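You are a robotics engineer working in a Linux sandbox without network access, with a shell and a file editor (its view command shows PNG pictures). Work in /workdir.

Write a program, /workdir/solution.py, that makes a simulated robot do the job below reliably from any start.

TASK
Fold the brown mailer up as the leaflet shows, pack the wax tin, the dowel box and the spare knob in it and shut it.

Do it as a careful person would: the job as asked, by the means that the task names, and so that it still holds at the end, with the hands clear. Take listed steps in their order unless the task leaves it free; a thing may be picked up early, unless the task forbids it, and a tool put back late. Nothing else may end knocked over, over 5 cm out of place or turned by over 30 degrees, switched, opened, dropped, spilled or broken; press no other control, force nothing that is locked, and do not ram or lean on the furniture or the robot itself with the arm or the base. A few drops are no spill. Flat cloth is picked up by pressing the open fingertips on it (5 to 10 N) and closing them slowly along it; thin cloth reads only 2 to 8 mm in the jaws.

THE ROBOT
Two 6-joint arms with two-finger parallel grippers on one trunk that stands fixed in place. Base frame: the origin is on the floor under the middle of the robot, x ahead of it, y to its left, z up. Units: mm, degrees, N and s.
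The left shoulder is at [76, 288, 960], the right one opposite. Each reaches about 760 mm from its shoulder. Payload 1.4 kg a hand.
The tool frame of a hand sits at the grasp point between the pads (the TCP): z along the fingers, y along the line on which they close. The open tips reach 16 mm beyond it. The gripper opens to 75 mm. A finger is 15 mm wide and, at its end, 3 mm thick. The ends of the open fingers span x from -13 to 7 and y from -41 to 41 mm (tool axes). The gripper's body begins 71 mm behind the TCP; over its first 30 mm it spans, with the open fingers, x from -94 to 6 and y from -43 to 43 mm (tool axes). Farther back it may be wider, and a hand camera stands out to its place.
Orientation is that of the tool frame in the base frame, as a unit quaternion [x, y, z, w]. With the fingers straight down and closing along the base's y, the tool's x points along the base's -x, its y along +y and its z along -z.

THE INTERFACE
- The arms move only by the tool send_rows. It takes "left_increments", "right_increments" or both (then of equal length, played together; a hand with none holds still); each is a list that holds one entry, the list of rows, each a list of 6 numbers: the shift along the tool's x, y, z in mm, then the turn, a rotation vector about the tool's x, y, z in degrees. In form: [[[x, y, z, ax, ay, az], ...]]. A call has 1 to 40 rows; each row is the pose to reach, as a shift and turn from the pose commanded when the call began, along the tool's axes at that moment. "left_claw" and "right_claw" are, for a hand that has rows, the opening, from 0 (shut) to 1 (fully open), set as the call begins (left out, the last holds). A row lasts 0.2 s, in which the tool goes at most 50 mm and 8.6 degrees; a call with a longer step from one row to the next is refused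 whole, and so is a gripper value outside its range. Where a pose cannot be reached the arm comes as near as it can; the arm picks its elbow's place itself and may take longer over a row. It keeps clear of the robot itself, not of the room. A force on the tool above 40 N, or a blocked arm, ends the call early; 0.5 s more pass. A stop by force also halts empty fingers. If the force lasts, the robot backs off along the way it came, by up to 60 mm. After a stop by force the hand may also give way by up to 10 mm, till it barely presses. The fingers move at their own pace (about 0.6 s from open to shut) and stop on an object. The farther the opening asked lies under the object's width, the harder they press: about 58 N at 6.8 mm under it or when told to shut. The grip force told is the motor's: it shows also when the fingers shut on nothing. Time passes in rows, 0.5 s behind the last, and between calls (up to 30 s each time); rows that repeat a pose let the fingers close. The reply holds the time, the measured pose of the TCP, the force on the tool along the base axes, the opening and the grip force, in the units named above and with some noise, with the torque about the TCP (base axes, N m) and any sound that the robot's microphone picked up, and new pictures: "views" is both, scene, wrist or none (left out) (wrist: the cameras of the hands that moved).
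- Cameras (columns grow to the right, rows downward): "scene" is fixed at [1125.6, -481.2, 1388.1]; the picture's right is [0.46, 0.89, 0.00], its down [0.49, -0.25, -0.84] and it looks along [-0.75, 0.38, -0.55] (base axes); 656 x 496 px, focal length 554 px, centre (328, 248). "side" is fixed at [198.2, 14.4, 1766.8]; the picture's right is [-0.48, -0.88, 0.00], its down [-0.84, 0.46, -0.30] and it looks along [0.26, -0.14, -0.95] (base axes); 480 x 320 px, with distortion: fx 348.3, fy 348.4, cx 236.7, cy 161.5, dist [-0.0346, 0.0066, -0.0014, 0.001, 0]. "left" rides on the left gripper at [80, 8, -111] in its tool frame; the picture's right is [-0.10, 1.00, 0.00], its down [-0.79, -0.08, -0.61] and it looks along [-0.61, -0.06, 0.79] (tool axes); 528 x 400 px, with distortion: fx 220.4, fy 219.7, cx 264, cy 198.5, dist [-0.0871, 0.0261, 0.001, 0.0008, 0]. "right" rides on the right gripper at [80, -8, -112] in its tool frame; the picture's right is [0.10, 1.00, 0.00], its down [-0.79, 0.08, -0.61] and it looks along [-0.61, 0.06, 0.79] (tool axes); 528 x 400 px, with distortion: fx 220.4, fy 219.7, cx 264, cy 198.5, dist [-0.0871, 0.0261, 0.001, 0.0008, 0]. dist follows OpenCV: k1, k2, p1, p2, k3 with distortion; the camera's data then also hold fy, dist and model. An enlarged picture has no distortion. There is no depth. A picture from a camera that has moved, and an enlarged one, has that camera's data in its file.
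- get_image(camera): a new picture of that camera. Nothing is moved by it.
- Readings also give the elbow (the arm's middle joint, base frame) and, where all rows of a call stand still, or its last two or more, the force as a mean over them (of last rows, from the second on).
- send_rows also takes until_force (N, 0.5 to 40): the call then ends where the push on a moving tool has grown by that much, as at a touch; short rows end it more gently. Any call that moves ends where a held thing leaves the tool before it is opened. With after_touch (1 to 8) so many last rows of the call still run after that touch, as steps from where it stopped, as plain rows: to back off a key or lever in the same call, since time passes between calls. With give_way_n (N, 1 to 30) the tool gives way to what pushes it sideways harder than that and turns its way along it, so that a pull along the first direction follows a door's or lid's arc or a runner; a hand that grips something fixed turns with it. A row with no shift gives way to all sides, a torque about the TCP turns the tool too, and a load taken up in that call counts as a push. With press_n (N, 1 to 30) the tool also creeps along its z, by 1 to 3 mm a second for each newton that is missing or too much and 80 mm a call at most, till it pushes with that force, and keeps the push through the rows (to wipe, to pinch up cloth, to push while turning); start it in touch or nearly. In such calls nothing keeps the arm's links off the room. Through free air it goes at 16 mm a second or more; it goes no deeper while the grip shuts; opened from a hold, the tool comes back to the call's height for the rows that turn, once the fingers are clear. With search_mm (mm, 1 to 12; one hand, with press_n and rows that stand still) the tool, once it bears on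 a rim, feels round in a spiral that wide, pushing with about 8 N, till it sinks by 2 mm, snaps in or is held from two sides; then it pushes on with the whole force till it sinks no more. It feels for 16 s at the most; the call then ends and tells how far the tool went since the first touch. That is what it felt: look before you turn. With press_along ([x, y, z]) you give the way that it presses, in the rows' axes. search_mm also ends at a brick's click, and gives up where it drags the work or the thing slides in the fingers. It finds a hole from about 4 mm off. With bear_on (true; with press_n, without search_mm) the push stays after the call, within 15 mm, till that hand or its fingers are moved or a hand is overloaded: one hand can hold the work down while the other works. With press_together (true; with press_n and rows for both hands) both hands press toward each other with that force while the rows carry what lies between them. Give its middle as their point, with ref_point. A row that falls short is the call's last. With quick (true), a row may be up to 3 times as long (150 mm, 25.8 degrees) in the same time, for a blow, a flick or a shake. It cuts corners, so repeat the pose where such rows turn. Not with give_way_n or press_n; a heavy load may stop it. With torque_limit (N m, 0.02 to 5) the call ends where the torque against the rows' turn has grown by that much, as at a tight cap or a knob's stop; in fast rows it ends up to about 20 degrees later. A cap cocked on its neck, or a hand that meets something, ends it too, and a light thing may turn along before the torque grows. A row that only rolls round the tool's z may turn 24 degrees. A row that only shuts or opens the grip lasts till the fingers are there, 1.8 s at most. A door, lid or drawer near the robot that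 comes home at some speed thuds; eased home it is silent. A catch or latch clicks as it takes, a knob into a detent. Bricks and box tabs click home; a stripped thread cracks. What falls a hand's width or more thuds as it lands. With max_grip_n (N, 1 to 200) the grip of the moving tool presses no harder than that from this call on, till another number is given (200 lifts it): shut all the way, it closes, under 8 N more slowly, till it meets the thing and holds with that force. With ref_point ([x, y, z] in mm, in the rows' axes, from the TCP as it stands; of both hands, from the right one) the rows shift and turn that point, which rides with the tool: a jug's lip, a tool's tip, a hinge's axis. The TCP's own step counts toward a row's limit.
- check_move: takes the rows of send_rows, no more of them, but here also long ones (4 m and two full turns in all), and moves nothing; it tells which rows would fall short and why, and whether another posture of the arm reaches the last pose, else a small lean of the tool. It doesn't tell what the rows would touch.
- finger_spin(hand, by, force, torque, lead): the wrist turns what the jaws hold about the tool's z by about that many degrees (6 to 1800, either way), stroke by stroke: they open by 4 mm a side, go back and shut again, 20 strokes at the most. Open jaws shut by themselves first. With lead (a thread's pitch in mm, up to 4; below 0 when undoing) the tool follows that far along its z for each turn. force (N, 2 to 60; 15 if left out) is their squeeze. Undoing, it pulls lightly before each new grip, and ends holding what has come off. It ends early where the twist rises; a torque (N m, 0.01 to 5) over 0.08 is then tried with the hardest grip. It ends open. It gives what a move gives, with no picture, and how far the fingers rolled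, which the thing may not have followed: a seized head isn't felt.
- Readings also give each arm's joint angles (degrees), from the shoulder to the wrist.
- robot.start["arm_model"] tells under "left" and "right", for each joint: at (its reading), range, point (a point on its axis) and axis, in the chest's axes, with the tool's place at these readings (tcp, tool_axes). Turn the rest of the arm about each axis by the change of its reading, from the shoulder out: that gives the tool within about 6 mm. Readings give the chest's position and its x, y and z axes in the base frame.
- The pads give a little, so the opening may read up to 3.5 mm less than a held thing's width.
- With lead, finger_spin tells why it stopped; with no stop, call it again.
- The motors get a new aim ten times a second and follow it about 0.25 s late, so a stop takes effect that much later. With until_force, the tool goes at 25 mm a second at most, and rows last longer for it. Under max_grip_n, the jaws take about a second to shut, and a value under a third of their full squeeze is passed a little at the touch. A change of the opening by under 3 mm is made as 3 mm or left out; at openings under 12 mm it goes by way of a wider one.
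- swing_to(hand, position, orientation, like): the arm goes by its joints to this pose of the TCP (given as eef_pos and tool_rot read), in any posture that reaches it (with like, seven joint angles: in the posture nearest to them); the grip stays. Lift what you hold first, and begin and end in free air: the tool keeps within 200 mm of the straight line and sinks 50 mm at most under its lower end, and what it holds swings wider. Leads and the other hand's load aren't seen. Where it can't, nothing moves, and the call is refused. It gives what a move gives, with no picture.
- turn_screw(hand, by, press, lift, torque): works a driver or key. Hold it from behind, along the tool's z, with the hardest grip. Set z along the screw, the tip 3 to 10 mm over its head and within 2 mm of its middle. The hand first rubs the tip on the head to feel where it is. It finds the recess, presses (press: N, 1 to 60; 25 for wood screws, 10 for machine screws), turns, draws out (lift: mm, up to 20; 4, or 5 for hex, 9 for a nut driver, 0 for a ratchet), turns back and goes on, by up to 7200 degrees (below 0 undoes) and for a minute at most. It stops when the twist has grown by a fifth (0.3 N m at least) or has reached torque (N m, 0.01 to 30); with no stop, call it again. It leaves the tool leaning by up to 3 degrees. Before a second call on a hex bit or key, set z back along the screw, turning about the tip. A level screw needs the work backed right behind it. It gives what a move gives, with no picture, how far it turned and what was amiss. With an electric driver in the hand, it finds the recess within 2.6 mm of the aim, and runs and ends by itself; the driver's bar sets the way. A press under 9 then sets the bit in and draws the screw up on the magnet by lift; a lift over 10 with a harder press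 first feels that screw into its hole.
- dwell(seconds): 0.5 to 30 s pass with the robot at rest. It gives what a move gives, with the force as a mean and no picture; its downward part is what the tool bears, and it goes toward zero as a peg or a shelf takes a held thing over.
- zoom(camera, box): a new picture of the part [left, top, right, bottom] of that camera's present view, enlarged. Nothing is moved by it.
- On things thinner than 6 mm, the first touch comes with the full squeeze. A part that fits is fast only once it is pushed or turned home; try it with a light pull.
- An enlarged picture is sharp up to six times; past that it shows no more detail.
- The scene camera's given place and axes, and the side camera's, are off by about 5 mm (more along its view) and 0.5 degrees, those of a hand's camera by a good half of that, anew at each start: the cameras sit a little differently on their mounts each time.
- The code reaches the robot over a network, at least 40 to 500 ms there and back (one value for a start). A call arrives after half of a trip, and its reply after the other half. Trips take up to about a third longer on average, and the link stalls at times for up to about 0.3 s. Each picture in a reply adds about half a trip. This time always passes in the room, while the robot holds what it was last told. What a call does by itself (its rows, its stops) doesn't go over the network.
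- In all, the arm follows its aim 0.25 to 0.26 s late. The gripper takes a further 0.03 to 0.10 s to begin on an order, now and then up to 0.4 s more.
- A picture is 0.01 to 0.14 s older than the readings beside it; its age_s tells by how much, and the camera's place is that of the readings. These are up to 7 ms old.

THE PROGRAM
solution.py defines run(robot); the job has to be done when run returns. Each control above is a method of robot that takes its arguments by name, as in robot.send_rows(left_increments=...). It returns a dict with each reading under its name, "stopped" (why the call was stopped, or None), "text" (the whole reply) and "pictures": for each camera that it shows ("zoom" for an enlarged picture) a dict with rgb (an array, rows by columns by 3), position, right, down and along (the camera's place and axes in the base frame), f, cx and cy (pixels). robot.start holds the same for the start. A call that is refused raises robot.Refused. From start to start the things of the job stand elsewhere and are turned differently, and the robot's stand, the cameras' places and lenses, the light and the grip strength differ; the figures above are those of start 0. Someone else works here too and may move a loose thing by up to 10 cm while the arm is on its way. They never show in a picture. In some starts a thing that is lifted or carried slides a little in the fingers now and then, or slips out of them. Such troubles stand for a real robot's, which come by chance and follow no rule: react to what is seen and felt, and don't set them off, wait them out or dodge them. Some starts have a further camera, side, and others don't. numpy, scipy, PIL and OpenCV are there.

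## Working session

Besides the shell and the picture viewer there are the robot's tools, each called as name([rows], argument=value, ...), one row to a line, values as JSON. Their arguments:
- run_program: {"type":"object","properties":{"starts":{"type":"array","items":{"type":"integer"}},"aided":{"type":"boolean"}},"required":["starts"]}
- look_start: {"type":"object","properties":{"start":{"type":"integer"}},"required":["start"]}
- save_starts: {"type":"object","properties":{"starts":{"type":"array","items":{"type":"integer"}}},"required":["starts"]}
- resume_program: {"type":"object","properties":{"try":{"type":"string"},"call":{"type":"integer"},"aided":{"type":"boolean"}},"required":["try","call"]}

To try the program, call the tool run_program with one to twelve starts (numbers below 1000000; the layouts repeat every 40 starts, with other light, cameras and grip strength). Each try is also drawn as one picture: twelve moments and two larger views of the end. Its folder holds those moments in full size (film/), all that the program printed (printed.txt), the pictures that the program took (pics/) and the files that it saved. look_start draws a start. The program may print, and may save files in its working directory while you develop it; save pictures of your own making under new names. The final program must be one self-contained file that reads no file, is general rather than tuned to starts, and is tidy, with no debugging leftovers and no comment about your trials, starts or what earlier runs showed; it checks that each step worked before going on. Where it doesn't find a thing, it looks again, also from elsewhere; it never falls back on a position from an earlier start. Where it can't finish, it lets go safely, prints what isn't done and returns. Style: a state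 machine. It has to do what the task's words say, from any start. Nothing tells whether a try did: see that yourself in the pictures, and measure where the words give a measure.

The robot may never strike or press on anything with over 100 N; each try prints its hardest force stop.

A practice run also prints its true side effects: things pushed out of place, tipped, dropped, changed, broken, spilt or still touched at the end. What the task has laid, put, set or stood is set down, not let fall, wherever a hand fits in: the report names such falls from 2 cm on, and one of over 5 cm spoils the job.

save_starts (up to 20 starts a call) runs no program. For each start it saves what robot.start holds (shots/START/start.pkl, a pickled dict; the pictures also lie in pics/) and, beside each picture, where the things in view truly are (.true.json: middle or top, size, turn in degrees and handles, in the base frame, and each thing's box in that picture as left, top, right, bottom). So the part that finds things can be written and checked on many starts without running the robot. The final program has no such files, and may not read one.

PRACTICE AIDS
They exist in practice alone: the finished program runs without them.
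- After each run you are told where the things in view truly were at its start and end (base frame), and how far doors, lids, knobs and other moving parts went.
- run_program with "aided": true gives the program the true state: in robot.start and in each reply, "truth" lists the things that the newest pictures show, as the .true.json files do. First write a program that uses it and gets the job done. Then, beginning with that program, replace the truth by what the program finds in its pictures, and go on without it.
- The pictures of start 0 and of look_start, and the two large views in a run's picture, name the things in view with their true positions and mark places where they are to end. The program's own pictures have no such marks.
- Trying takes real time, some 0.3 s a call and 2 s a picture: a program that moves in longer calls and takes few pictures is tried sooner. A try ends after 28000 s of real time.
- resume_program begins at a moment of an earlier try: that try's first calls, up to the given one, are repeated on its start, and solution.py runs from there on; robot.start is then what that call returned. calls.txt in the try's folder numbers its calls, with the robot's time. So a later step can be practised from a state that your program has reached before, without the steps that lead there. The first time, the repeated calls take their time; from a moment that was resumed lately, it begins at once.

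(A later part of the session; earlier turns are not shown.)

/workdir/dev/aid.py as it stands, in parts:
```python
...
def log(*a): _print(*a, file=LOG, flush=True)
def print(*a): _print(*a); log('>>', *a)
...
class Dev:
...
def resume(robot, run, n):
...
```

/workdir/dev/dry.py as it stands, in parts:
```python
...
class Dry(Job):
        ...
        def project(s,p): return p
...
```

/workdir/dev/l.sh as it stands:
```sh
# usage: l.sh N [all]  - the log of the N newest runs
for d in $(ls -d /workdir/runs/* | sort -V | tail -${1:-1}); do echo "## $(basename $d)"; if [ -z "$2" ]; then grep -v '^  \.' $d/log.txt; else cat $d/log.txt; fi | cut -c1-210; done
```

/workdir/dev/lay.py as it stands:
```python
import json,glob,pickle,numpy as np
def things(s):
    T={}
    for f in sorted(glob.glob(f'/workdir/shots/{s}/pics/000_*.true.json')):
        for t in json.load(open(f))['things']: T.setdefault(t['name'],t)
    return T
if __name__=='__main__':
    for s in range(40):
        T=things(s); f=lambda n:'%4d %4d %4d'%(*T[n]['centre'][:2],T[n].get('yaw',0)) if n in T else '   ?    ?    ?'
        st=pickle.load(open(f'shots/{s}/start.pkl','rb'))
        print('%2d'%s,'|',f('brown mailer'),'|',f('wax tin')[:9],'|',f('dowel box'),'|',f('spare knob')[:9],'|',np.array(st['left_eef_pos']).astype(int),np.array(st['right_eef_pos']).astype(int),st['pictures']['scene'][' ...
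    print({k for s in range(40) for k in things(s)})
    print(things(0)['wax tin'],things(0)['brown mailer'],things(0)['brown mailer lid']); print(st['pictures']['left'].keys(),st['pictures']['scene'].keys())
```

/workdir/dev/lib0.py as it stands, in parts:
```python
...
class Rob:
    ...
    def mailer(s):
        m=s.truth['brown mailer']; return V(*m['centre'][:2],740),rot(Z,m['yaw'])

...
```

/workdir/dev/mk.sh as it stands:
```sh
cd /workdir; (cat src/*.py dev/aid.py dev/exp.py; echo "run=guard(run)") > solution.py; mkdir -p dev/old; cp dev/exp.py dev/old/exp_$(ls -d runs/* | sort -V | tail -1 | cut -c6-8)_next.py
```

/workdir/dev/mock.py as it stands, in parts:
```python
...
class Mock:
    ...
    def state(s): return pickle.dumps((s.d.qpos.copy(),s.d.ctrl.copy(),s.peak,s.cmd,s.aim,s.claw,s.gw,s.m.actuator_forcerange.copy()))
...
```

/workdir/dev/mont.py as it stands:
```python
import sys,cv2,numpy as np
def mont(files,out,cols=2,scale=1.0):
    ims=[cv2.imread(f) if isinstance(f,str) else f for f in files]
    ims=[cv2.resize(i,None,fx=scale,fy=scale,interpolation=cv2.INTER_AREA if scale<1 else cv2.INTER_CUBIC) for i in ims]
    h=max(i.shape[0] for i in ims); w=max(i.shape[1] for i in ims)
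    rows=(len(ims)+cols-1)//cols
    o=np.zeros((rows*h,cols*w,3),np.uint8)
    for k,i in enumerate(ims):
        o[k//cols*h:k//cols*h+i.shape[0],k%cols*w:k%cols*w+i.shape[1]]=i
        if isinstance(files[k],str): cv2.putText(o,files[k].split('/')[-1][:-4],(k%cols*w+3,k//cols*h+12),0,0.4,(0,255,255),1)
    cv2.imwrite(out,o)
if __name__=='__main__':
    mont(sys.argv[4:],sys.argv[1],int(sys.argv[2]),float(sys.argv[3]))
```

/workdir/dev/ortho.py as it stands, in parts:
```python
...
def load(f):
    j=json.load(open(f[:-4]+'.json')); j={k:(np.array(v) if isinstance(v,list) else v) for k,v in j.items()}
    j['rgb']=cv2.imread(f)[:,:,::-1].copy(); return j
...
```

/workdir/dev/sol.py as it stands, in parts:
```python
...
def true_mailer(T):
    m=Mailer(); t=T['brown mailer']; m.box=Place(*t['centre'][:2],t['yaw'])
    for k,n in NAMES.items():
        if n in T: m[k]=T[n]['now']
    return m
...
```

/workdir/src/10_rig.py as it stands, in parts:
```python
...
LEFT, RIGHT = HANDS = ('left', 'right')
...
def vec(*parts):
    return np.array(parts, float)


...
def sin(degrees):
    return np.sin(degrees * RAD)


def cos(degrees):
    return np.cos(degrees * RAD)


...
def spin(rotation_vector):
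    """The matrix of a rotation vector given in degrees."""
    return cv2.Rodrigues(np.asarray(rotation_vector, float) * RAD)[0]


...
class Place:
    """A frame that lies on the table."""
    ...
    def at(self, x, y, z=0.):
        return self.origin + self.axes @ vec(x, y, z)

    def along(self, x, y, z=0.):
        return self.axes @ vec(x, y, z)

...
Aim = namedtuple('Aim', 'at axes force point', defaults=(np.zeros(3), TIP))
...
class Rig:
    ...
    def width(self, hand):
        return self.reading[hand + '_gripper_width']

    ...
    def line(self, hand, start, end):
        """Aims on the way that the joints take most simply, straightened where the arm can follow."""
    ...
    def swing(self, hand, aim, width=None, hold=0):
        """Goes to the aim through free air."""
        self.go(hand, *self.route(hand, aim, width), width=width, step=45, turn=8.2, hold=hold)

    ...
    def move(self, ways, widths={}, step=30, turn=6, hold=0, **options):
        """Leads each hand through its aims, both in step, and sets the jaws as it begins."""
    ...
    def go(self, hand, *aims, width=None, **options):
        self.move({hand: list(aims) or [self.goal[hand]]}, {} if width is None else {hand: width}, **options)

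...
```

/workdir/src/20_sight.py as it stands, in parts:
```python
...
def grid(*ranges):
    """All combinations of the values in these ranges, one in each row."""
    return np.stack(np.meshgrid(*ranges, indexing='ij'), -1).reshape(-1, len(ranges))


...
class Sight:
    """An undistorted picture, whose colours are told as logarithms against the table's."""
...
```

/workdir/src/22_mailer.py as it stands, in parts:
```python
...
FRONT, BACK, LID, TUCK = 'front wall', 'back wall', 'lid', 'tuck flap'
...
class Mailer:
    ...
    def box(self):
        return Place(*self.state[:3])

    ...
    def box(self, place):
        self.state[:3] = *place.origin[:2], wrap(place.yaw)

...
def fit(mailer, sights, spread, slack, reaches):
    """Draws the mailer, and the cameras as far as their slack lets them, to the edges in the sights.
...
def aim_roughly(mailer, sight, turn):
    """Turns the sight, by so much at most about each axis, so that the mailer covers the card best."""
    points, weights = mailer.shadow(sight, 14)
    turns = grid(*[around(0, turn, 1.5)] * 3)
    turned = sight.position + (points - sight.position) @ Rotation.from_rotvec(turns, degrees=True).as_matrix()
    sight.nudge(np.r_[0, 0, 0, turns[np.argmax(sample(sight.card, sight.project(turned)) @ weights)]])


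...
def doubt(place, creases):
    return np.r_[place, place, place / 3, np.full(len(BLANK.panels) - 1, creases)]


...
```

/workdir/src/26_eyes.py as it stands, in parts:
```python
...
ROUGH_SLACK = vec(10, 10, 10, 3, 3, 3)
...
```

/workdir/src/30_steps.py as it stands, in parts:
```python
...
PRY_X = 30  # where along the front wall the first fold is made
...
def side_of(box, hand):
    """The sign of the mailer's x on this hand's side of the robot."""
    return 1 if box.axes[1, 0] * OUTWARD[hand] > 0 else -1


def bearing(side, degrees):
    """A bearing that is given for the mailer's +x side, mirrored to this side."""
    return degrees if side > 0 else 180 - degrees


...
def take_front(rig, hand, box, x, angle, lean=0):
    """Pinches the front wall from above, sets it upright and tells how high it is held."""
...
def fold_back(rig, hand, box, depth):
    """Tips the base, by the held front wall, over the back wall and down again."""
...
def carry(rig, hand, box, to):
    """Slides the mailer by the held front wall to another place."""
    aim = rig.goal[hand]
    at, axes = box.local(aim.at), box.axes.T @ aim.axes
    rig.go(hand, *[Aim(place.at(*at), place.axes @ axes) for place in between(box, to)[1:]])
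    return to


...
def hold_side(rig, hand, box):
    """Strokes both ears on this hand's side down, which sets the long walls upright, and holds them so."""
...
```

resume_program(try="060_start3", call=328, aided=true)

```text
start 3: the program ran to its end; ended at 851 s after 96 calls; force stops 0; side effects: none; picture: runs/063_start3/film.png
truly, at the start (base frame, mm): brown mailer middle [489.0, -19.0, 741.0], turned -82.0 degrees; wax tin middle [566.0, 342.0, 750.0], turned -134.0 degrees; brown mailer inside top [493.0, -18.0, 742.0], turned -82.0 degrees; dowel box middle [570.0, -324.0, 750.0], turned -114.0 degrees; spare knob middle [504.0, -441.0, 751.0], turned 94.0 degrees; brown mailer left front ear middle [392.0, 86.0, 741.0], turned to -0.0 degrees (shut 90.0, open 0.0); brown mailer left outer wall middle [472.0, 103.0, 741.0], turned to 0.0 degrees (shut 90.0, open 0.0); brown mailer left wall top middle [468.0, 132.0, 741.0], turned to 0.0 degrees (shut 90.0, open 0.0); brown mailer front wall middle [408.0, -31.0, 741.0], turned to 0.0 degrees (shut 90.0, open 0.0); brown mailer right front ear middle [426.0, -147.0, 741.0], turned to -0.0 degrees (shut 90.0, open 0.0); brown mailer left inner wall middle [463.0, 161.0, 741.0], turned to 0.0 degrees (shut 90.0, open 0.0); brown mailer right wall top middle [511.0, -169.0, 741.0], turned to 0.0 degrees (shut 90.0, open 0.0); brown mailer right inner wall middle [515.0, -198.0, 741.0], turned to 0.0 degrees (shut 90.0, open 0.0); brown mailer right outer wall middle [507.0, -140.0, 741.0], turned to 0.0 degrees (shut 90.0, open 0.0); brown mailer left back ear middle [553.0, 110.0, 741.0], turned to 0.0 degrees (shut 90.0, open 0.0); brown mailer back wall middle [572.0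, -7.0, 741.0], turned to -0.0 degrees (shut 90.0, open 0.0)
truly, at the end (base frame, mm): brown mailer middle [416.0, -5.0, 741.0], turned -90.0 degrees; wax tin middle [429.0, 441.0, 750.0], turned -133.0 degrees; brown mailer inside top [420.0, -5.0, 742.0], turned -90.0 degrees; dowel box middle [392.0, -488.0, 750.0], turned -135.0 degrees; spare knob middle [504.0, -441.0, 751.0], turned 94.0 degrees; brown mailer right lid wing middle [467.0, -94.0, 854.0], turned to 85.4 degrees (shut 90.0, open 0.0); brown mailer right inner wall middle [415.0, -159.0, 802.0], turned to 1.2 degrees (shut 90.0, open 0.0); brown mailer tuck flap middle [499.0, -5.0, 927.0], turned to -1.1 degrees (shut 90.0, open 0.0); brown mailer left lid wing middle [487.0, 103.0, 851.0], turned to -0.2 degrees (shut 90.0, open 0.0); brown mailer left inner wall middle [416.0, 100.0, 799.0], turned to 65.6 degrees (shut 90.0, open 0.0); brown mailer right wall top middle [415.0, -143.0, 778.0], turned to 14.8 degrees (shut 90.0, open 0.0); brown mailer left wall top middle [416.0, 125.0, 786.0], turned to 38.6 degrees (shut 90.0, open 0.0); brown mailer right front ear middle [383.0, -97.0, 768.0], turned to 92.7 degrees (shut 90.0, open 0.0); brown mailer left front ear middle [383.0, 89.0, 768.0], turned to 89.4 degrees (shut 90.0, open 0.0); brown mailer lid middle [487.0, -5.0, 849.0], turned to -2.5 degrees (shut 90.0, open 0.0); brown mailer right outer wall middle [415.0, -121.0, 759.0], turned to 40.4 degrees (shut 90.0, open 0.0)
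truly, parts that move: brown mailer left front ear turns from 90 (shut) to 0 (open) degrees: -0 at the start, -0 to 92.9 on the way, 89.4 at the end; brown mailer left outer wall turns from 90 (shut) to 0 (open) degrees: 0 at the start, 0 to 90.5 on the way, 51.6 at the end; brown mailer left wall top turns from 90 (shut) to 0 (open) degrees: 0 at the start, 0 to 71.6 on the way, 38.6 at the end; brown mailer front wall turns from 90 (shut) to 0 (open) degrees: 0 at the start, 0 to 91.9 on the way, 87.1 at the end; brown mailer right front ear turns from 90 (shut) to 0 (open) degrees: -0 at the start, -0 to 93.5 on the way, 92.7 at the end; brown mailer left inner wall turns from 90 (shut) to 0 (open) degrees: 0 at the start, 0 to 112.1 on the way, 65.6 at the end; brown mailer right wall top turns from 90 (shut) to 0 (open) degrees: 0 at the start, -0.4 to 34.9 on the way, 14.8 at the end; brown mailer right inner wall turns from 90 (shut) to 0 (open) degrees: 0 at the start, -0.1 to 6.3 on the way, 1.2 at the end
```

```bash
cd /workdir; sh dev/l.sh 1 all | cut -c1-150
```

```text
## 063_start3
  . 331 hold_side.go l w44 e[ 0  0 -1] F[0 0 1] 411,-2,-91 fw=89 bw=84 rfe=93 rbe=90 rlw=20 lfe=93 lbe=91
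  . 333 hold_side.grip l w2 e[ 0  0 -1] F[1 0 0] 411,-3,-91 lfe=90
  . 335 hold_side.go l w2 e[-3  2 -1] F[ 0  0 13] 411,-3,-91 fw=92 bw=92 low=2
  . 337 hold_side.grip l w1 e[-3  2 -1] F[-2  1 13] 411,-3,-91
  . 339 hold_side.go l w1 e[-2  2  0] F[-5  2 16] 411,-3,-91
  . 341 roll_side.go l w1 e[0 1 0] F[ 0  2 11] 414,5,-91 low=24
  . 344 roll_side.go r w0 e[-1 -1 -1] F[ 0 -1  0] 414,5,-91
  . 346 roll_side.move r w0 e[-1 -1 -1] F[ 1 -1 -1] l w1 e[ 0 -1  1] F[-2  1 10] 414,-4,-91 row=48 rwt=3 riw=2 low=10
  . 348 roll_side.go r w0 e[ 0 -4 -5] F[ 1 -2 -1] 414,-4,-91 rlw=22 row=71 rwt=0 riw=-0
  . 350 roll_side.go r w30 e[ -4 -11  -9] F[ 2 -3 -3] 414,-4,-92 rlw=49 row=77
  . 352 roll_side.go r w29 e[  3 -21  -7] F[ -1 -10   8] 417,2,-90 rbe=92 rlw=85 row=90
  . 354 roll_side.go r w28 e[  3 -28   6] F[ -6 -12  26] 418,6,-90 rbe=94 rwt=35 riw=2
  . 356 roll_side.go r w0 e[ 3 -8  2] F[ 1 -1  5] 418,6,-90 rwt=29
  . 358 roll_side.go r w0 e[-26 -15 -13] F[ 1 -1  2] 418,6,-90 rwt=24 riw=6
  . 360 roll_side.go r w0 e[-27 -16 -11] F[-2 -3  9] 418,6,-90
  . 362 roll_side.go r w0 e[-27 -17  -8] F[-6 -2 23] 418,6,-90 rwt=26
  . 364 roll_side.go r w24 e[-25 -28  -5] F[-12  -8  20] 418,6,-90 rwt=24 riw=4
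  . 366 roll_side.back_off r w25 e[-2 -7 -2] F[ 0 -2  0] 417,5,-90 row=88 rwt=15 riw=1
  . 368 run.let_go l w30 e[2 0 0] F[0 1 1] 416,11,-91 fw=89 bw=84 row=51
  . 370 run.let_go l w30 e[ 1 -1 -2] F[ 1 -1 -1] 416,11,-91 rbe=90
LOOK 16 n376 t780 q0.51 410,12,-90.6 d[ 1.8 -0.1  0.3] rlw=100-80! row=51-2 rwt=15+89! riw=1+79! low~7 (2s)
  . 379 hold_side.go r w44 e[2 1 2] F[ 1 -1  2] 416,11,-91 bw=81 rlw=100 row=45
  . 381 hold_side.grip r w2 e[-1  0  0] F[0 0 0] 418,9,-91 rbe=92 rlw=90
  . 383 hold_side.go r w2 e[-5 -3 -1] F[-3  0 14] 418,9,-91 fw=92 bw=90 lid=-14 rfe=90
  . 385 hold_side.grip r w1 e[-4 -3 -1] F[-5 -2 13] 418,9,-91
  . 387 hold_side.go r w1 e[-4 -2  0] F[-3 -1 14] 418,9,-91 rlw=88
  . 389 roll_side.go r w1 e[-3 -2  0] F[-4 -3 15] 420,2,-91
  . 392 roll_side.go l w0 e[ 1 -2 -1] F[ 1  0 -2] 420,2,-91
  . 394 roll_side.move l w0 e[ 1  1 -2] F[ 1  2 -2] r w1 e[-1  0  1] F[-1  0  9] 422,11,-91 low=48 lwt=2 liw=2
  . 396 roll_side.go l w0 e[ 1  1 -2] F[1 0 0] 422,11,-91 low=75
  . 398 roll_side.go l w30 e[-1  1 -2] F[ 1  1 -1] 422,11,-91 low=87
  . 400 roll_side.go l w30 e[3 1 1] F[-2  2  3] 422,11,-92 low=90 lwt=72 liw=23
  . 402 roll_side.go l w30 e[ 8 -4  4] F[0 1 3] 422,11,-92 lwt=68 liw=74
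  . 404 roll_side.go l w6 e[6 0 3] F[2 1 2] 422,11,-91 liw=112
  . 406 roll_side.go l w6 e[3 1 3] F[ 0  1 17] 422,11,-91
  . 408 roll_side.go l w6 e[2 1 1] F[ 2  0 12] 422,11,-91
  . 410 roll_side.go l w6 e[0 1 0] F[ 2  0 12] 422,11,-91
  . 412 roll_side.go l w25 e[ 1  1 -1] F[-1  1  1] 417,13,-88 rfe=88 rbe=88 lwt=63 liw=105
  . 414 roll_side.back_off l w25 e[ 1  0 -2] F[ 1  0 -1] 417,13,-88 low=60 lwt=39 liw=67
  . 416 run.let_go r w30 e[-1 -1  0] F[-1 -1 -1] 417,-5,-89 fw=89 bw=84 rfe=94 rbe=90 row=40 low=52
  . 418 run.let_go r w30 e[-1 -1 -2] F[ 1  2 -1] 416,-5,-90 fw=87 rlw=85
LOOK 17 n424 t848 q0.66 409,-4,-90.3 d[ 1.3  0.  -0.4] rlw=85+9 row=40+0 lfe=89-2 low~53 lwt=39-24! liw=66+23! (3s)
END n424 t848 real234
```

```bash
cd /workdir/dev; cat > h2.py <<'E'
from sol import *
def loadall(f):
    out=[]
    with open(f,'rb') as h:
        while True:
            try: out.append(pickle.load(h))
            except EOFError: return out
def sight_of(d):
    p=dict(d['picture']); p['rgb']=cv2.imdecode(p['rgb'],1); s=Sight(d['camera'],p,d['tint']); s.position,s.axes=d['pose']; s.rgb=cv2.undistort(p['rgb'],s.lens,vec(*p.get('dist',[0]*5))); return s
if __name__=='__main__':
    L=loadall('/workdir/runs/060_start3/cal.pkl'); T=L[-1]['truth']; m=true_mailer({'brown mailer':T['brown mailer']}); m.state[:2]-=(7,0)
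    acc={1:[],-1:[]}
    for d in L[8:]:
        s=sight_of(d['sight']); mm=copy.deepcopy(m); aim_roughly(mm,s,3); fit(mm,[s],doubt(.01,.01),ROUGH_SLACK,(20,12,8,5,3,2,2))
        for side in (1,-1):
            P=grid(np.arange(-60,60,.2),side*np.arange(80,220,.2),[1.6])[:,[1,0,2]]; px=s.project(m.box.origin+P@m.box.axes.T)
            if (px>0).all() and (px<s.tint.shape[::-1]).all():
                dist=np.linalg.norm(m.box.at(side*150,0)-s.position)/s.lens[0,0]
                acc[side].append((dist,cv2.remap(s.rgb,px.reshape(600,700,2).astype(np.float32),None,cv2.INTER_CUBIC).astype(float)))
    A=sorted(acc[1]+acc[-1],key=lambda a:a[0])[:24]; im=np.median([a[1]/a[1].mean() for a in A],0); im=np.clip(im*130,0,255).astype(np.uint8)[...,::-1].copy()
    for x in (90.9,95.7,149.8,154.6,207.7): cv2.line(im,(int((x-80)*5),0),(int((x-80)*5),25),(0,0,255))
    cv2.imwrite('/tmp/m.png',im); print(len(A),A[0][0],A[-1][0])
E
python h2.py
```

```text
24 1.220473226542341 1.9758360491359888
```

View /tmp/m.png

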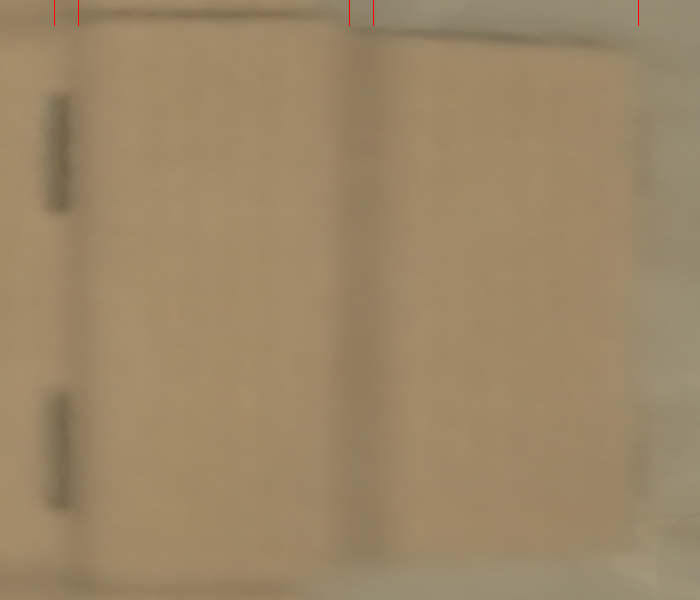

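```bash
cd /workdir; cat > dev/exp.py <<'E'
def precise(side, tag):
    n = 'right' if side > 0 else 'left'; T = Dev.truth
    o, t, i = (T[f'{n} {k}']['now'] for k in ('outer wall', 'wall top', 'inner wall'))
    x = 95.7 + 54.1 * cos(o) + 4.8 * cos(o + t) + 53.1 * cos(o + t + i); z = .8 + 54.1 * sin(o) + 4.8 * sin(o + t) + 53.1 * sin(o + t + i)
    log('   P', tag, '%.1f %.1f %.1f bottom %.2f %.2f' % (o, t, i, x, z), 'ears %.1f %.1f walls %.1f %.1f' % tuple(T[k]['now'] for k in (n + ' front ear', n + ' back ear', 'front wall', 'back wall')), 'w%.1f g%.0f' % (Dev.job.rig.width(LEFT if side < 0 else RIGHT), Dev.job.rig.reading[n + '_grip_force']))
def run(robot):
    job = resume(robot, '060_start3', 328); rig = job.rig; box = job.mailer.box
    hand, helper = LEFT, RIGHT; side = side_of(box, hand)
    hold_side(rig, helper, box)
    level = rig.goal[helper]
    edge, roll = box.at(-side * 95.7, 0), spin(box.along(0, -side * 24))
    rig.go(helper, Aim(edge + roll @ (level.at - edge), roll @ level.axes, level.force))
    def inner_tip(x, z, outward, gap=30, forward=34):
        return Aim(box.at(side * x, -14, z), box.hand(side * outward, -forward, bearing(side, -90)), point=vec(0, side * gap / 2, 16))
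    rig.swing(hand, inner_tip(235, 110, 62, 0, 10), 0)
    rig.go(hand, inner_tip(225, 50, 65, 0, 10), inner_tip(152, 44, 65, 0, 12))
    rig.move({hand: [inner_tip(134, 42, 60, 0, 20)], helper: [level]})
    rig.go(hand, inner_tip(122, 48, 50, 0, 28), inner_tip(112, 56, 40, 0))
    Dev.film = 'side'; Dev.chunk = 60
    rig.go(hand, inner_tip(108, 64, 35), inner_tip(101, 76, 30), width=30)
    for a in ((87, 78, 27), (76, 70, 25), (71, 57, 22), (70, 42, 10), (71, 24, 0)):
        rig.go(hand, inner_tip(*a), step=12); precise(side, a)
    for w in (20, 14, 10):
        rig.go(hand, inner_tip(97 - w, 23, 0, w), width=w, step=4, hold=1); precise(side, w)
    rig.go(hand, inner_tip(93, 23, 0, 0), width=0, step=4, hold=3, max_grip_n=200); precise(side, 'full')
    for grip, height in ((12, 18), (8, 14)):
        rig.go(hand, inner_tip(93, height, 0, 0)._replace(force=12 * Z), width=0, step=2, hold=3, max_grip_n=grip); precise(side, grip)
    rig.go(hand, inner_tip(93, 10, 0, 0), width=12, hold=2, max_grip_n=200); precise(side, 'open')
    rig.grip(hand, 0); precise(side, 'full low')
    Dev.focus = lambda job: np.array([box.at(side * x, y, z) for x in (85, 100) for y in (-30, 30) for z in (0, 30)]); Dev.film = 'side scene left right'
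    rig.go(hand, inner_tip(93, 6, 0, 0)._replace(force=12 * Z), width=0, step=2, hold=3, max_grip_n=12); precise(side, 12)
    Dev.film = 'side'
    rig.go(hand, inner_tip(93, 25, 0, 0), width=12, hold=2, max_grip_n=200); precise(side, 'open')
    rig.grip(hand, 0, 25, hold=5); precise(side, '25')
    rig.go(hand, inner_tip(93, 20, 0, 0)._replace(force=25 * Z), step=2, hold=3); precise(side, 'press')
E
sh dev/mk.sh
```

```text
(no output)
```

resume_program(try="060_start3", call=328, aided=true)

```text
start 3: the program ran to its end; ended at 785 s after 50 calls; force stops 0; side effects: care box right front ear is still touched; care box right back ear is still touched; care box left side is still touched; care box left inner is still touched; picture: runs/064_start3/film.png
truly, at the start (base frame, mm): brown mailer middle [489.0, -19.0, 741.0], turned -82.0 degrees; wax tin middle [566.0, 342.0, 750.0], turned -134.0 degrees; brown mailer inside top [493.0, -18.0, 742.0], turned -82.0 degrees; dowel box middle [570.0, -324.0, 750.0], turned -114.0 degrees; spare knob middle [504.0, -441.0, 751.0], turned 94.0 degrees; brown mailer left front ear middle [392.0, 86.0, 741.0], turned to -0.0 degrees (shut 90.0, open 0.0); brown mailer left outer wall middle [472.0, 103.0, 741.0], turned to 0.0 degrees (shut 90.0, open 0.0); brown mailer left wall top middle [468.0, 132.0, 741.0], turned to 0.0 degrees (shut 90.0, open 0.0); brown mailer front wall middle [408.0, -31.0, 741.0], turned to 0.0 degrees (shut 90.0, open 0.0); brown mailer right front ear middle [426.0, -147.0, 741.0], turned to -0.0 degrees (shut 90.0, open 0.0); brown mailer left inner wall middle [463.0, 161.0, 741.0], turned to 0.0 degrees (shut 90.0, open 0.0); brown mailer right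 wall top middle [511.0, -169.0, 741.0], turned to 0.0 degrees (shut 90.0, open 0.0); brown mailer right inner wall middle [515.0, -198.0, 741.0], turned to 0.0 degrees (shut 90.0, open 0.0); brown mailer right outer wall middle [507.0, -140.0, 741.0], turned to 0.0 degrees (shut 90.0, open 0.0); brown mailer left back ear middle [553.0, 110.0, 741.0], turned to 0.0 degrees (shut 90.0, open 0.0); brown mailer back wall middle [572.0, -7.0, 741.0], turned to -0.0 degrees (shut 90.0, open 0.0)
truly, at the end (base frame, mm): brown mailer middle [413.0, -4.0, 741.0], turned -90.0 degrees; wax tin middle [429.0, 441.0, 750.0], turned -133.0 degrees; brown mailer inside top [417.0, -4.0, 742.0], turned -90.0 degrees; dowel box middle [392.0, -488.0, 750.0], turned -135.0 degrees; spare knob middle [504.0, -441.0, 751.0], turned 94.0 degrees; brown mailer left front ear middle [383.0, 90.0, 766.0], turned to 89.7 degrees (shut 90.0, open 0.0); brown mailer left inner wall middle [413.0, 87.0, 771.0], turned to 118.6 degrees (shut 90.0, open 0.0); brown mailer right front ear middle [381.0, -97.0, 766.0], turned to 89.4 degrees (shut 90.0, open 0.0); brown mailer left outer wall middle [413.0, 92.0, 768.0], turned to 90.2 degrees (shut 90.0, open 0.0); brown mailer left wall top middle [413.0, 89.0, 796.0], turned to 61.2 degrees (shut 90.0, open 0.0); brown mailer right outer wall middle [412.0, -127.0, 746.0], turned to 9.7 degrees (shut 90.0, open 0.0); brown mailer right back ear middle [443.0, -98.0, 766.0], turned to 89.1 degrees (shut 90.0, open 0.0); brown mailer left back ear middle [444.0, 89.0, 766.0], turned to 89.7 degrees (shut 90.0, open 0.0); brown mailer right wall top middle [412.0, -155.0, 750.0], turned to -0.3 degrees (shut 90.0, open 0.0); brown mailer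 right inner wall middle [411.0, -184.0, 755.0], turned to 0.4 degrees (shut 90.0, open 0.0); brown mailer front wall middle [357.0, -4.0, 768.0], turned to 91.5 degrees (shut 90.0, open 0.0)
truly, parts that move: brown mailer left front ear turns from 90 (shut) to 0 (open) degrees: -0 at the start, -0 to 92.9 on the way, 89.7 at the end; brown mailer left outer wall turns from 90 (shut) to 0 (open) degrees: 0 at the start, 0 to 90.6 on the way, 90.2 at the end; brown mailer left wall top turns from 90 (shut) to 0 (open) degrees: 0 at the start, 0 to 69.1 on the way, 61.2 at the end; brown mailer front wall turns from 90 (shut) to 0 (open) degrees: 0 at the start, 0 to 91.9 on the way, 91.5 at the end; brown mailer right front ear turns from 90 (shut) to 0 (open) degrees: -0 at the start, -0 to 92.8 on the way, 89.4 at the end; brown mailer left inner wall turns from 90 (shut) to 0 (open) degrees: 0 at the start, 0 to 118.6 on the way, 118.6 at the end; brown mailer right wall top turns from 90 (shut) to 0 (open) degrees: 0 at the start, -0.4 to 0 on the way, -0.3 at the end; brown mailer right inner wall turns from 90 (shut) to 0 (open) degrees: 0 at the start, 0 to 0.4 on the way, 0.4 at the end
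```

```bash
cd /workdir; sh dev/l.sh 1 all | cut -c1-130 | tail -n +9
```

```text
  . 338 run.move l w0 e[ 1  1 -1] F[ 2  1 -2] r w1 e[-2  1  1] F[-2 -1 10] 
  . 339 run.go l w0 e[ 0  2 -3] F[0 1 0] 
  . 341 run.go l w30 e[-1  3 -4] F[ 0  1 -1] 412,-2,-91 fw=92 bw=92 rfe=90 rbe=90 rlw=20 row=10 lfe=93 lbe=91 llw=-3 low=86 lwt=2 
  . 343 run.go l w30 e[ 0  7 -6] F[0 3 0] 413,-2,-91 llw=-5 low=90 lwt=10 liw=7
   P (87, 78, 27) 90.5 10.1 6.7 bottom 78.55 110.31 ears 92.8 90.9 walls 91.9 91.9 w29.7 g0
  . 345 run.go l w30 e[ 4 10 -4] F[0 6 4] 415,-4,-93 lwt=42 liw=12
   P (76, 70, 25) 90.5 42.0 12.5 bottom 48.49 88.89 ears 92.8 91.2 walls 91.9 91.9 w29.7 g0
  . 347 run.go l w30 e[7 7 3] F[-5 10 15] 418,-9,-94 rfe=92 rbe=92 lbe=93 llw=-2 lwt=68
   P (71, 57, 22) 90.6 68.1 12.3 bottom 38.22 64.95 ears 92.8 92.9 walls 91.9 91.9 w29.7 g0
  . 349 run.go l w30 e[11 -8  9] F[-1 -1  4] 420,-13,-95 lbe=91 liw=42
   P (70, 42, 10) 90.4 68.9 42.2 bottom 41.43 37.13 ears 92.8 90.9 walls 91.7 91.9 w30.1 g1
  . 351 run.go l w30 e[ 8 -8  6] F[0 0 1] 420,-12,-95 liw=77
   P (71, 24, 0) 90.4 68.3 76.8 bottom 60.77 12.88 ears 92.8 90.9 walls 91.6 91.9 w30.1 g1
  . 353 run.go l w20 e[ 7 -6  4] F[0 0 2] 420,-12,-95 liw=90
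   P 20 90.3 68.1 89.5 bottom 70.98 7.47 ears 92.8 90.9 walls 91.5 91.9 w20.2 g1
  . 355 run.go l w12 e[ 6 -4  2] F[ 2 -1  1] 420,-12,-95 liw=103
   P 14 90.3 67.7 103.2 bottom 82.84 4.22 ears 92.6 90.9 walls 91.5 91.9 w12.3 g1
  . 357 run.go l w9 e[ 5 -5  2] F[ 2 -3 -1] 420,-11,-95 liw=110
   P 10 90.3 67.4 109.9 bottom 88.75 3.67 ears 91.3 90.9 walls 91.5 91.9 w8.8 g1
  . 359 run.go l w6 e[ 5 -4  1] F[ 1 -2  1] 420,-11,-94 lfe=90 liw=113
   P full 90.0 67.2 112.9 bottom 91.37 3.66 ears 89.6 89.6 walls 91.5 91.9 w5.9 g42
  . 361 run.go l w6 e[ 0 -3  3] F[-1 -1 19] 420,-11,-94
   P 12 90.0 67.0 113.1 bottom 91.37 3.68 ears 89.6 89.6 walls 91.5 91.9 w6.4 g12
  . 363 run.go l w6 e[ 0 -2  4] F[-3  2 25] 420,-11,-94
   P 8 90.0 67.3 112.7 bottom 91.27 3.65 ears 89.6 89.6 walls 91.5 91.9 w6.4 g10
  . 365 run.go l w12 e[ 0 -2  1] F[-1 -1  1] 412,-5,-90 rfe=90 rbe=89 lwt=64 liw=111
   P open 89.7 63.6 111.3 bottom 86.70 4.19 ears 89.6 89.5 walls 91.5 91.9 w12.3 g0
  . 367 run.grip l w6 e[ 1 -2  0] F[-1  0  0] 413,-5,-90 lwt=65 liw=115
   P full low 90.0 65.4 114.7 bottom 91.43 3.80 ears 89.6 89.6 walls 91.5 91.9 w5.5 g50
  . 372 run.go l w6 e[-2  0  0] F[-1  0 18] 413,-5,-91 lwt=69 liw=111
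   P 12 89.9 69.1 111.1 bottom 91.41 3.52 ears 89.5 89.5 walls 91.5 91.9 w5.9 g12
  . 374 run.go l w12 e[ 3 -2  0] F[ 0 -1 -1] 413,-4,-90 lwt=60
   P open 89.5 60.2 110.6 bottom 83.08 4.98 ears 89.5 89.5 walls 91.5 91.9 w12.1 g0
  . 376 run.grip l w6 e[ 3 -1  0] F[ 0  0 -1] 413,-4,-90 liw=119
   P 25 90.2 61.2 118.6 bottom 91.30 4.10 ears 89.7 89.7 walls 91.5 91.9 w5.7 g23
  . 378 run.go l w6 e[-6  3 -4] F[ 3 -2 22] 413,-4,-90
   P press 90.2 61.2 118.6 bottom 91.30 4.10 ears 89.7 89.7 walls 91.5 91.9 w5.7 g23
END n378 t784 real144
```

```bash
cd /workdir
grep STATE runs/060_start22/log.txt | tail -9; cat > dev/exp.py <<'E'
def run(robot):
    job = resume(robot, '060_start22', 364); rig = job.rig; box = job.mailer.box
    depth = take_front(rig, LEFT, box, PRY_X, job.mailer[FRONT])
    job.mailer.box = box = carry(rig, LEFT, box, Place(max(420, job.edge + 120), 110, 100))
    Dev.film = 'scene'; Dev.chunk = 3; Dev.focus = lambda job: grid((150, 500), (-120, 340), (740, 900))
    fold_back(rig, LEFT, box, depth)
E
sh dev/mk.sh
```

```text
STATE raise_front 350..364 t636 real622
STATE raise_back 364..388 t697 real718
STATE turn 388..401 t720 real745
STATE square_front 401..414 t749 real777
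STATE ears 414..435 t801 real857
STATE ears 435..456 t855 real943
STATE square_back 456..471 t883 real982
STATE square_back 471..486 t909 real1019
STATE square_back 486..501 t936 real1058
```

resume_program(try="060_start22", call=364, aided=true)

```text
start 22: the program ran to its end; ended at 706 s after 57 calls; force stops 5, the hardest at 43 N; side effects: care box front is still touched; picture: runs/065_start22/film.png
truly, at the start (base frame, mm): brown mailer middle [360.0, -5.0, 741.0], turned -88.0 degrees; wax tin middle [550.0, 217.0, 750.0], turned 31.0 degrees; brown mailer inside top [364.0, -5.0, 742.0], turned -88.0 degrees; dowel box middle [420.0, -356.0, 750.0], turned -15.0 degrees; spare knob middle [497.0, -207.0, 751.0], turned -28.0 degrees; brown mailer left inner wall middle [352.0, 176.0, 741.0], turned to 0.0 degrees (shut 90.0, open 0.0); brown mailer left wall top middle [354.0, 147.0, 741.0], turned to 0.0 degrees (shut 90.0, open 0.0); brown mailer right inner wall middle [368.0, -186.0, 741.0], turned to 0.0 degrees (shut 90.0, open 0.0); brown mailer left outer wall middle [355.0, 118.0, 741.0], turned to 0.0 degrees (shut 90.0, open 0.0); brown mailer left back ear middle [436.0, 116.0, 741.0], turned to 0.0 degrees (shut 90.0, open 0.0); brown mailer left front ear middle [274.0, 109.0, 741.0], turned to -0.0 degrees (shut 90.0, open 0.0); brown mailer right wall top middle [366.0, -157.0, 741.0], turned to 0.0 degrees (shut 90.0, open 0.0)
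truly, at the end (base frame, mm): brown mailer middle [425.0, 118.0, 741.0], turned 101.0 degrees; wax tin middle [430.0, 452.0, 750.0], turned 32.0 degrees; brown mailer inside top [421.0, 117.0, 742.0], turned 101.0 degrees; dowel box middle [343.0, -425.0, 750.0], turned -44.0 degrees; spare knob middle [461.0, -485.0, 751.0], turned -28.0 degrees; brown mailer front wall middle [480.0, 128.0, 768.0], turned to 90.7 degrees (shut 90.0, open 0.0); brown mailer right front ear middle [458.0, 244.0, 766.0], turned to 0.0 degrees (shut 90.0, open 0.0); brown mailer right outer wall middle [402.0, 239.0, 741.0], turned to 0.8 degrees (shut 90.0, open 0.0); brown mailer back wall middle [352.0, 104.0, 760.0], turned to 45.6 degrees (shut 90.0, open 0.0); brown mailer right wall top middle [397.0, 267.0, 742.0], turned to -0.1 degrees (shut 90.0, open 0.0); brown mailer left front ear middle [502.0, 12.0, 766.0], turned to 0.1 degrees (shut 90.0, open 0.0); brown mailer right back ear middle [331.0, 220.0, 759.0], turned to 0.8 degrees (shut 90.0, open 0.0); brown mailer right inner wall middle [392.0, 296.0, 742.0], turned to 0.0 degrees (shut 90.0, open 0.0); brown mailer left outer wall middle [448.0, -3.0, 741.0], turned to 0.0 degrees (shut 90.0, open 0.0); brown mailer lid middle [295.0, 93.0, 819.0], turned to 0.2 degrees (shut 90.0, open 0.0); brown mailer left wall top middle [453.0, -32.0, 741.0], turned to -0.1 degrees (shut 90.0, open 0.0)
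truly, parts that move: brown mailer left inner wall turns from 90 (shut) to 0 (open) degrees: 0 at the start, 0 to 0.5 on the way, 0.1 at the end; brown mailer left wall top turns from 90 (shut) to 0 (open) degrees: 0 at the start, -0.5 to 0 on the way, -0.1 at the end; brown mailer right inner wall turns from 90 (shut) to 0 (open) degrees: 0 at the start, 0 to 0.5 on the way, 0 at the end; brown mailer left outer wall turns from 90 (shut) to 0 (open) degrees: 0 at the start, -0.3 to 1.6 on the way, 0 at the end; brown mailer left back ear turns from 90 (shut) to 0 (open) degrees: 0 at the start, 0 to 0.7 on the way, 0.7 at the end; brown mailer left front ear turns from 90 (shut) to 0 (open) degrees: -0 at the start, -0 to 0.1 on the way, 0.1 at the end; brown mailer right wall top turns from 90 (shut) to 0 (open) degrees: 0 at the start, -0.5 to 0 on the way, -0.1 at the end; brown mailer right front ear turns from 90 (shut) to 0 (open) degrees: -0 at the start, -0 to -0 on the way, 0 at the end
```

```bash
cd /workdir; sh dev/l.sh 1 all | cut -c1-130
```

```text
## 065_start22
  . 365 run.take_front l w55 e[ 1  1 -2] F[-2  1  0] 
  . 366 run.take_front l w55 e[ 2 -1 -1] F[ 0 -1  0] 
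  . 367 run.take_front l w2 e[-2  0  0] F[1 0 2] 
  . 368 run.take_front l w2 e[ 2 -1 -1] F[-1  3  9] 
  . 369 carry.go l w2 e[-8 -1  0] F[-4  1  6] 
  . 371   r w0 [-171  134  204] F[1 0 0] 414,114,101 fw=87
  . 373   r w0 [-98 105 121] F[-1  0  0] 414,114,101
  . 375 fold_back.press_down r w0 e[-1 -2  1] F[0 0 0] 414,114,101
  . 377   r w0 [-73  98  22] F[0 0 1] 414,114,101
  . 379   r w0 [-70  95   6] F[-2 -3  8] 415,115,101
  . 381 fold_back.press_down r w0 e[-6 -1 -2] F[ 0  1 16] 415,115,101
  . 383   l w2 [ 30 -17 104] F[ 4 -2 -2] 401,112,101 fw=47 bw=42
  . 385   l w2 [ 29  38 135] F[ 5 -1  4] 376,107,101 fw=20 bw=73
  . 387 fold_back.go l w2 e[14  0  1] F[ 3  4 13] 361,104,101 fw=16 bw=88
  . 389 fold_back.go l w2 e[17  1  4] F[ 2  1 15] 360,104,101 bw=90
  . 391 fold_back.go l w2 e[17  1  4] F[ 1  1 14] 360,104,101
  . 393   r w0 [-82 103  19] F[ 0  1 -2] 360,104,101
  . 395   r w0 [-155  118   43] F[1 1 0] 360,104,101
  . 397   r w0 [-227  128   71] F[-1  0  0] 360,104,101
  . 399   r w0 [-300  126  106] F[ 0  1 -2] 360,104,101
  . 401 fold_back.go r w0 e[-3 -1 -3] F[ 0  0 -1] 360,104,101
  . 404   l w2 [ 30 109 130] F[-2 -1 17] 346,101,101 fw=20 bw=103
  . 406 fold_back.go l w2 e[31  9 41] F[-4  0 27] 350,102,102 fw=47 bw=100 low=2
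  . 409   l w2 [ 31 100 131] F[-2  2  9] 350,102,101 fw=30 bw=97 low=-0
  . 411   l w2 [ 30  44 132] F[-2  1 -1] 368,106,101 fw=44 bw=63
  . 413   l w2 [ 31 -20 129] F[-2  1  0] 424,117,101 bw=59
  . 415   l w2 [ 31 -59  88] F[-1  0  1] 442,120,101 fw=72 bw=46
  . 417   l w2 [ 30 -46  26] F[-1  1  5] 424,119,100 fw=110
  . 419   l w2 [ 31 -55  28] F[-2  0  4] 425,118,101 fw=96
  . 421 fold_back.go l w2 e[1 2 2] F[-2  0  4] 425,118,101 fw=91
END n421 t705 real634
```

```bash
cd /workdir; python dev/mont.py /tmp/m.png 3 0.62 runs/065_start22/f{380,382,384,386,390,405}_scene.jpg
```

```text
[ WARN:0@0.012] global loadsave.cpp:275 findDecoder imread_('runs/065_start22/f380_scene.jpg'): can't open/read file: check file path/integrity
[ WARN:0@0.012] global loadsave.cpp:275 findDecoder imread_('runs/065_start22/f382_scene.jpg'): can't open/read file: check file path/integrity
[ WARN:0@0.012] global loadsave.cpp:275 findDecoder imread_('runs/065_start22/f384_scene.jpg'): can't open/read file: check file path/integrity
[ WARN:0@0.012] global loadsave.cpp:275 findDecoder imread_('runs/065_start22/f386_scene.jpg'): can't open/read file: check file path/integrity
[ WARN:0@0.012] global loadsave.cpp:275 findDecoder imread_('runs/065_start22/f390_scene.jpg'): can't open/read file: check file path/integrity
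[ WARN:0@0.012] global loadsave.cpp:275 findDecoder imread_('runs/065_start22/f405_scene.jpg'): can't open/read file: check file path/integrity
Traceback (most recent call last):
  File "/workdir/dev/mont.py", line 13, in <module>
    mont(sys.argv[4:],sys.argv[1],int(sys.argv[2]),float(sys.argv[3]))
    ~~~~^^^^^^^^^^^^^^^^^^^^^^^^^^^^^^^^^^^^^^^^^^^^^^^^^^^^^^^^^^^^^^
  File "/workdir/dev/mont.py", line 4, in mont
    ims=[cv2.resize(i,None,fx=scale,fy=scale,interpolation=cv2.INTER_AREA if scale<1 else cv2.INTER_CUBIC) for i in ims]
         ~~~~~~~~~~^^^^^^^^^^^^^^^^^^^^^^^^^^^^^^^^^^^^^^^^^^^^^^^^^^^^^^^^^^^^^^^^^^^^^^^^^^^^^^^^^^^^^^^
cv2.error: OpenCV(4.12.0) /io/opencv/modules/imgproc/src/resize.cpp:4208: error: (-215:Assertion failed) !ssize.empty() in function 'resize'
```

View /tmp/m.png

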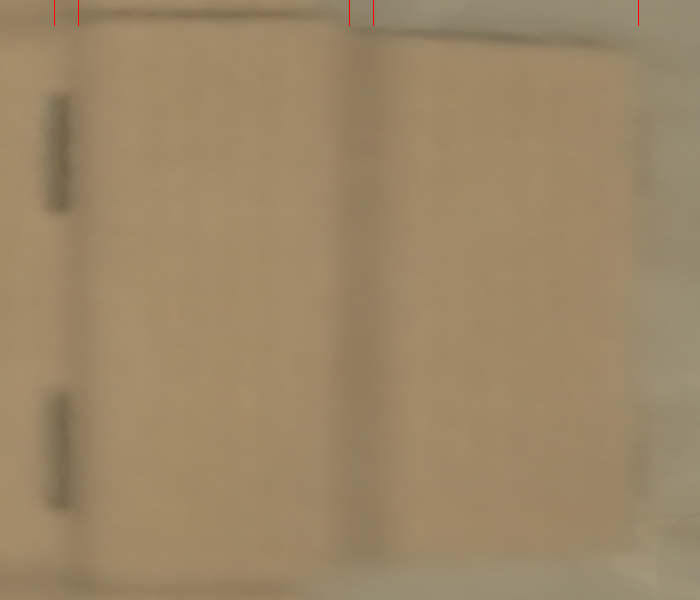

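```bash
cd /workdir; python dev/mont.py /tmp/m.png 3 0.62 runs/065_start22/f{381,383,385,387,391,406}_scene.jpg
```

```text
(no output)
```

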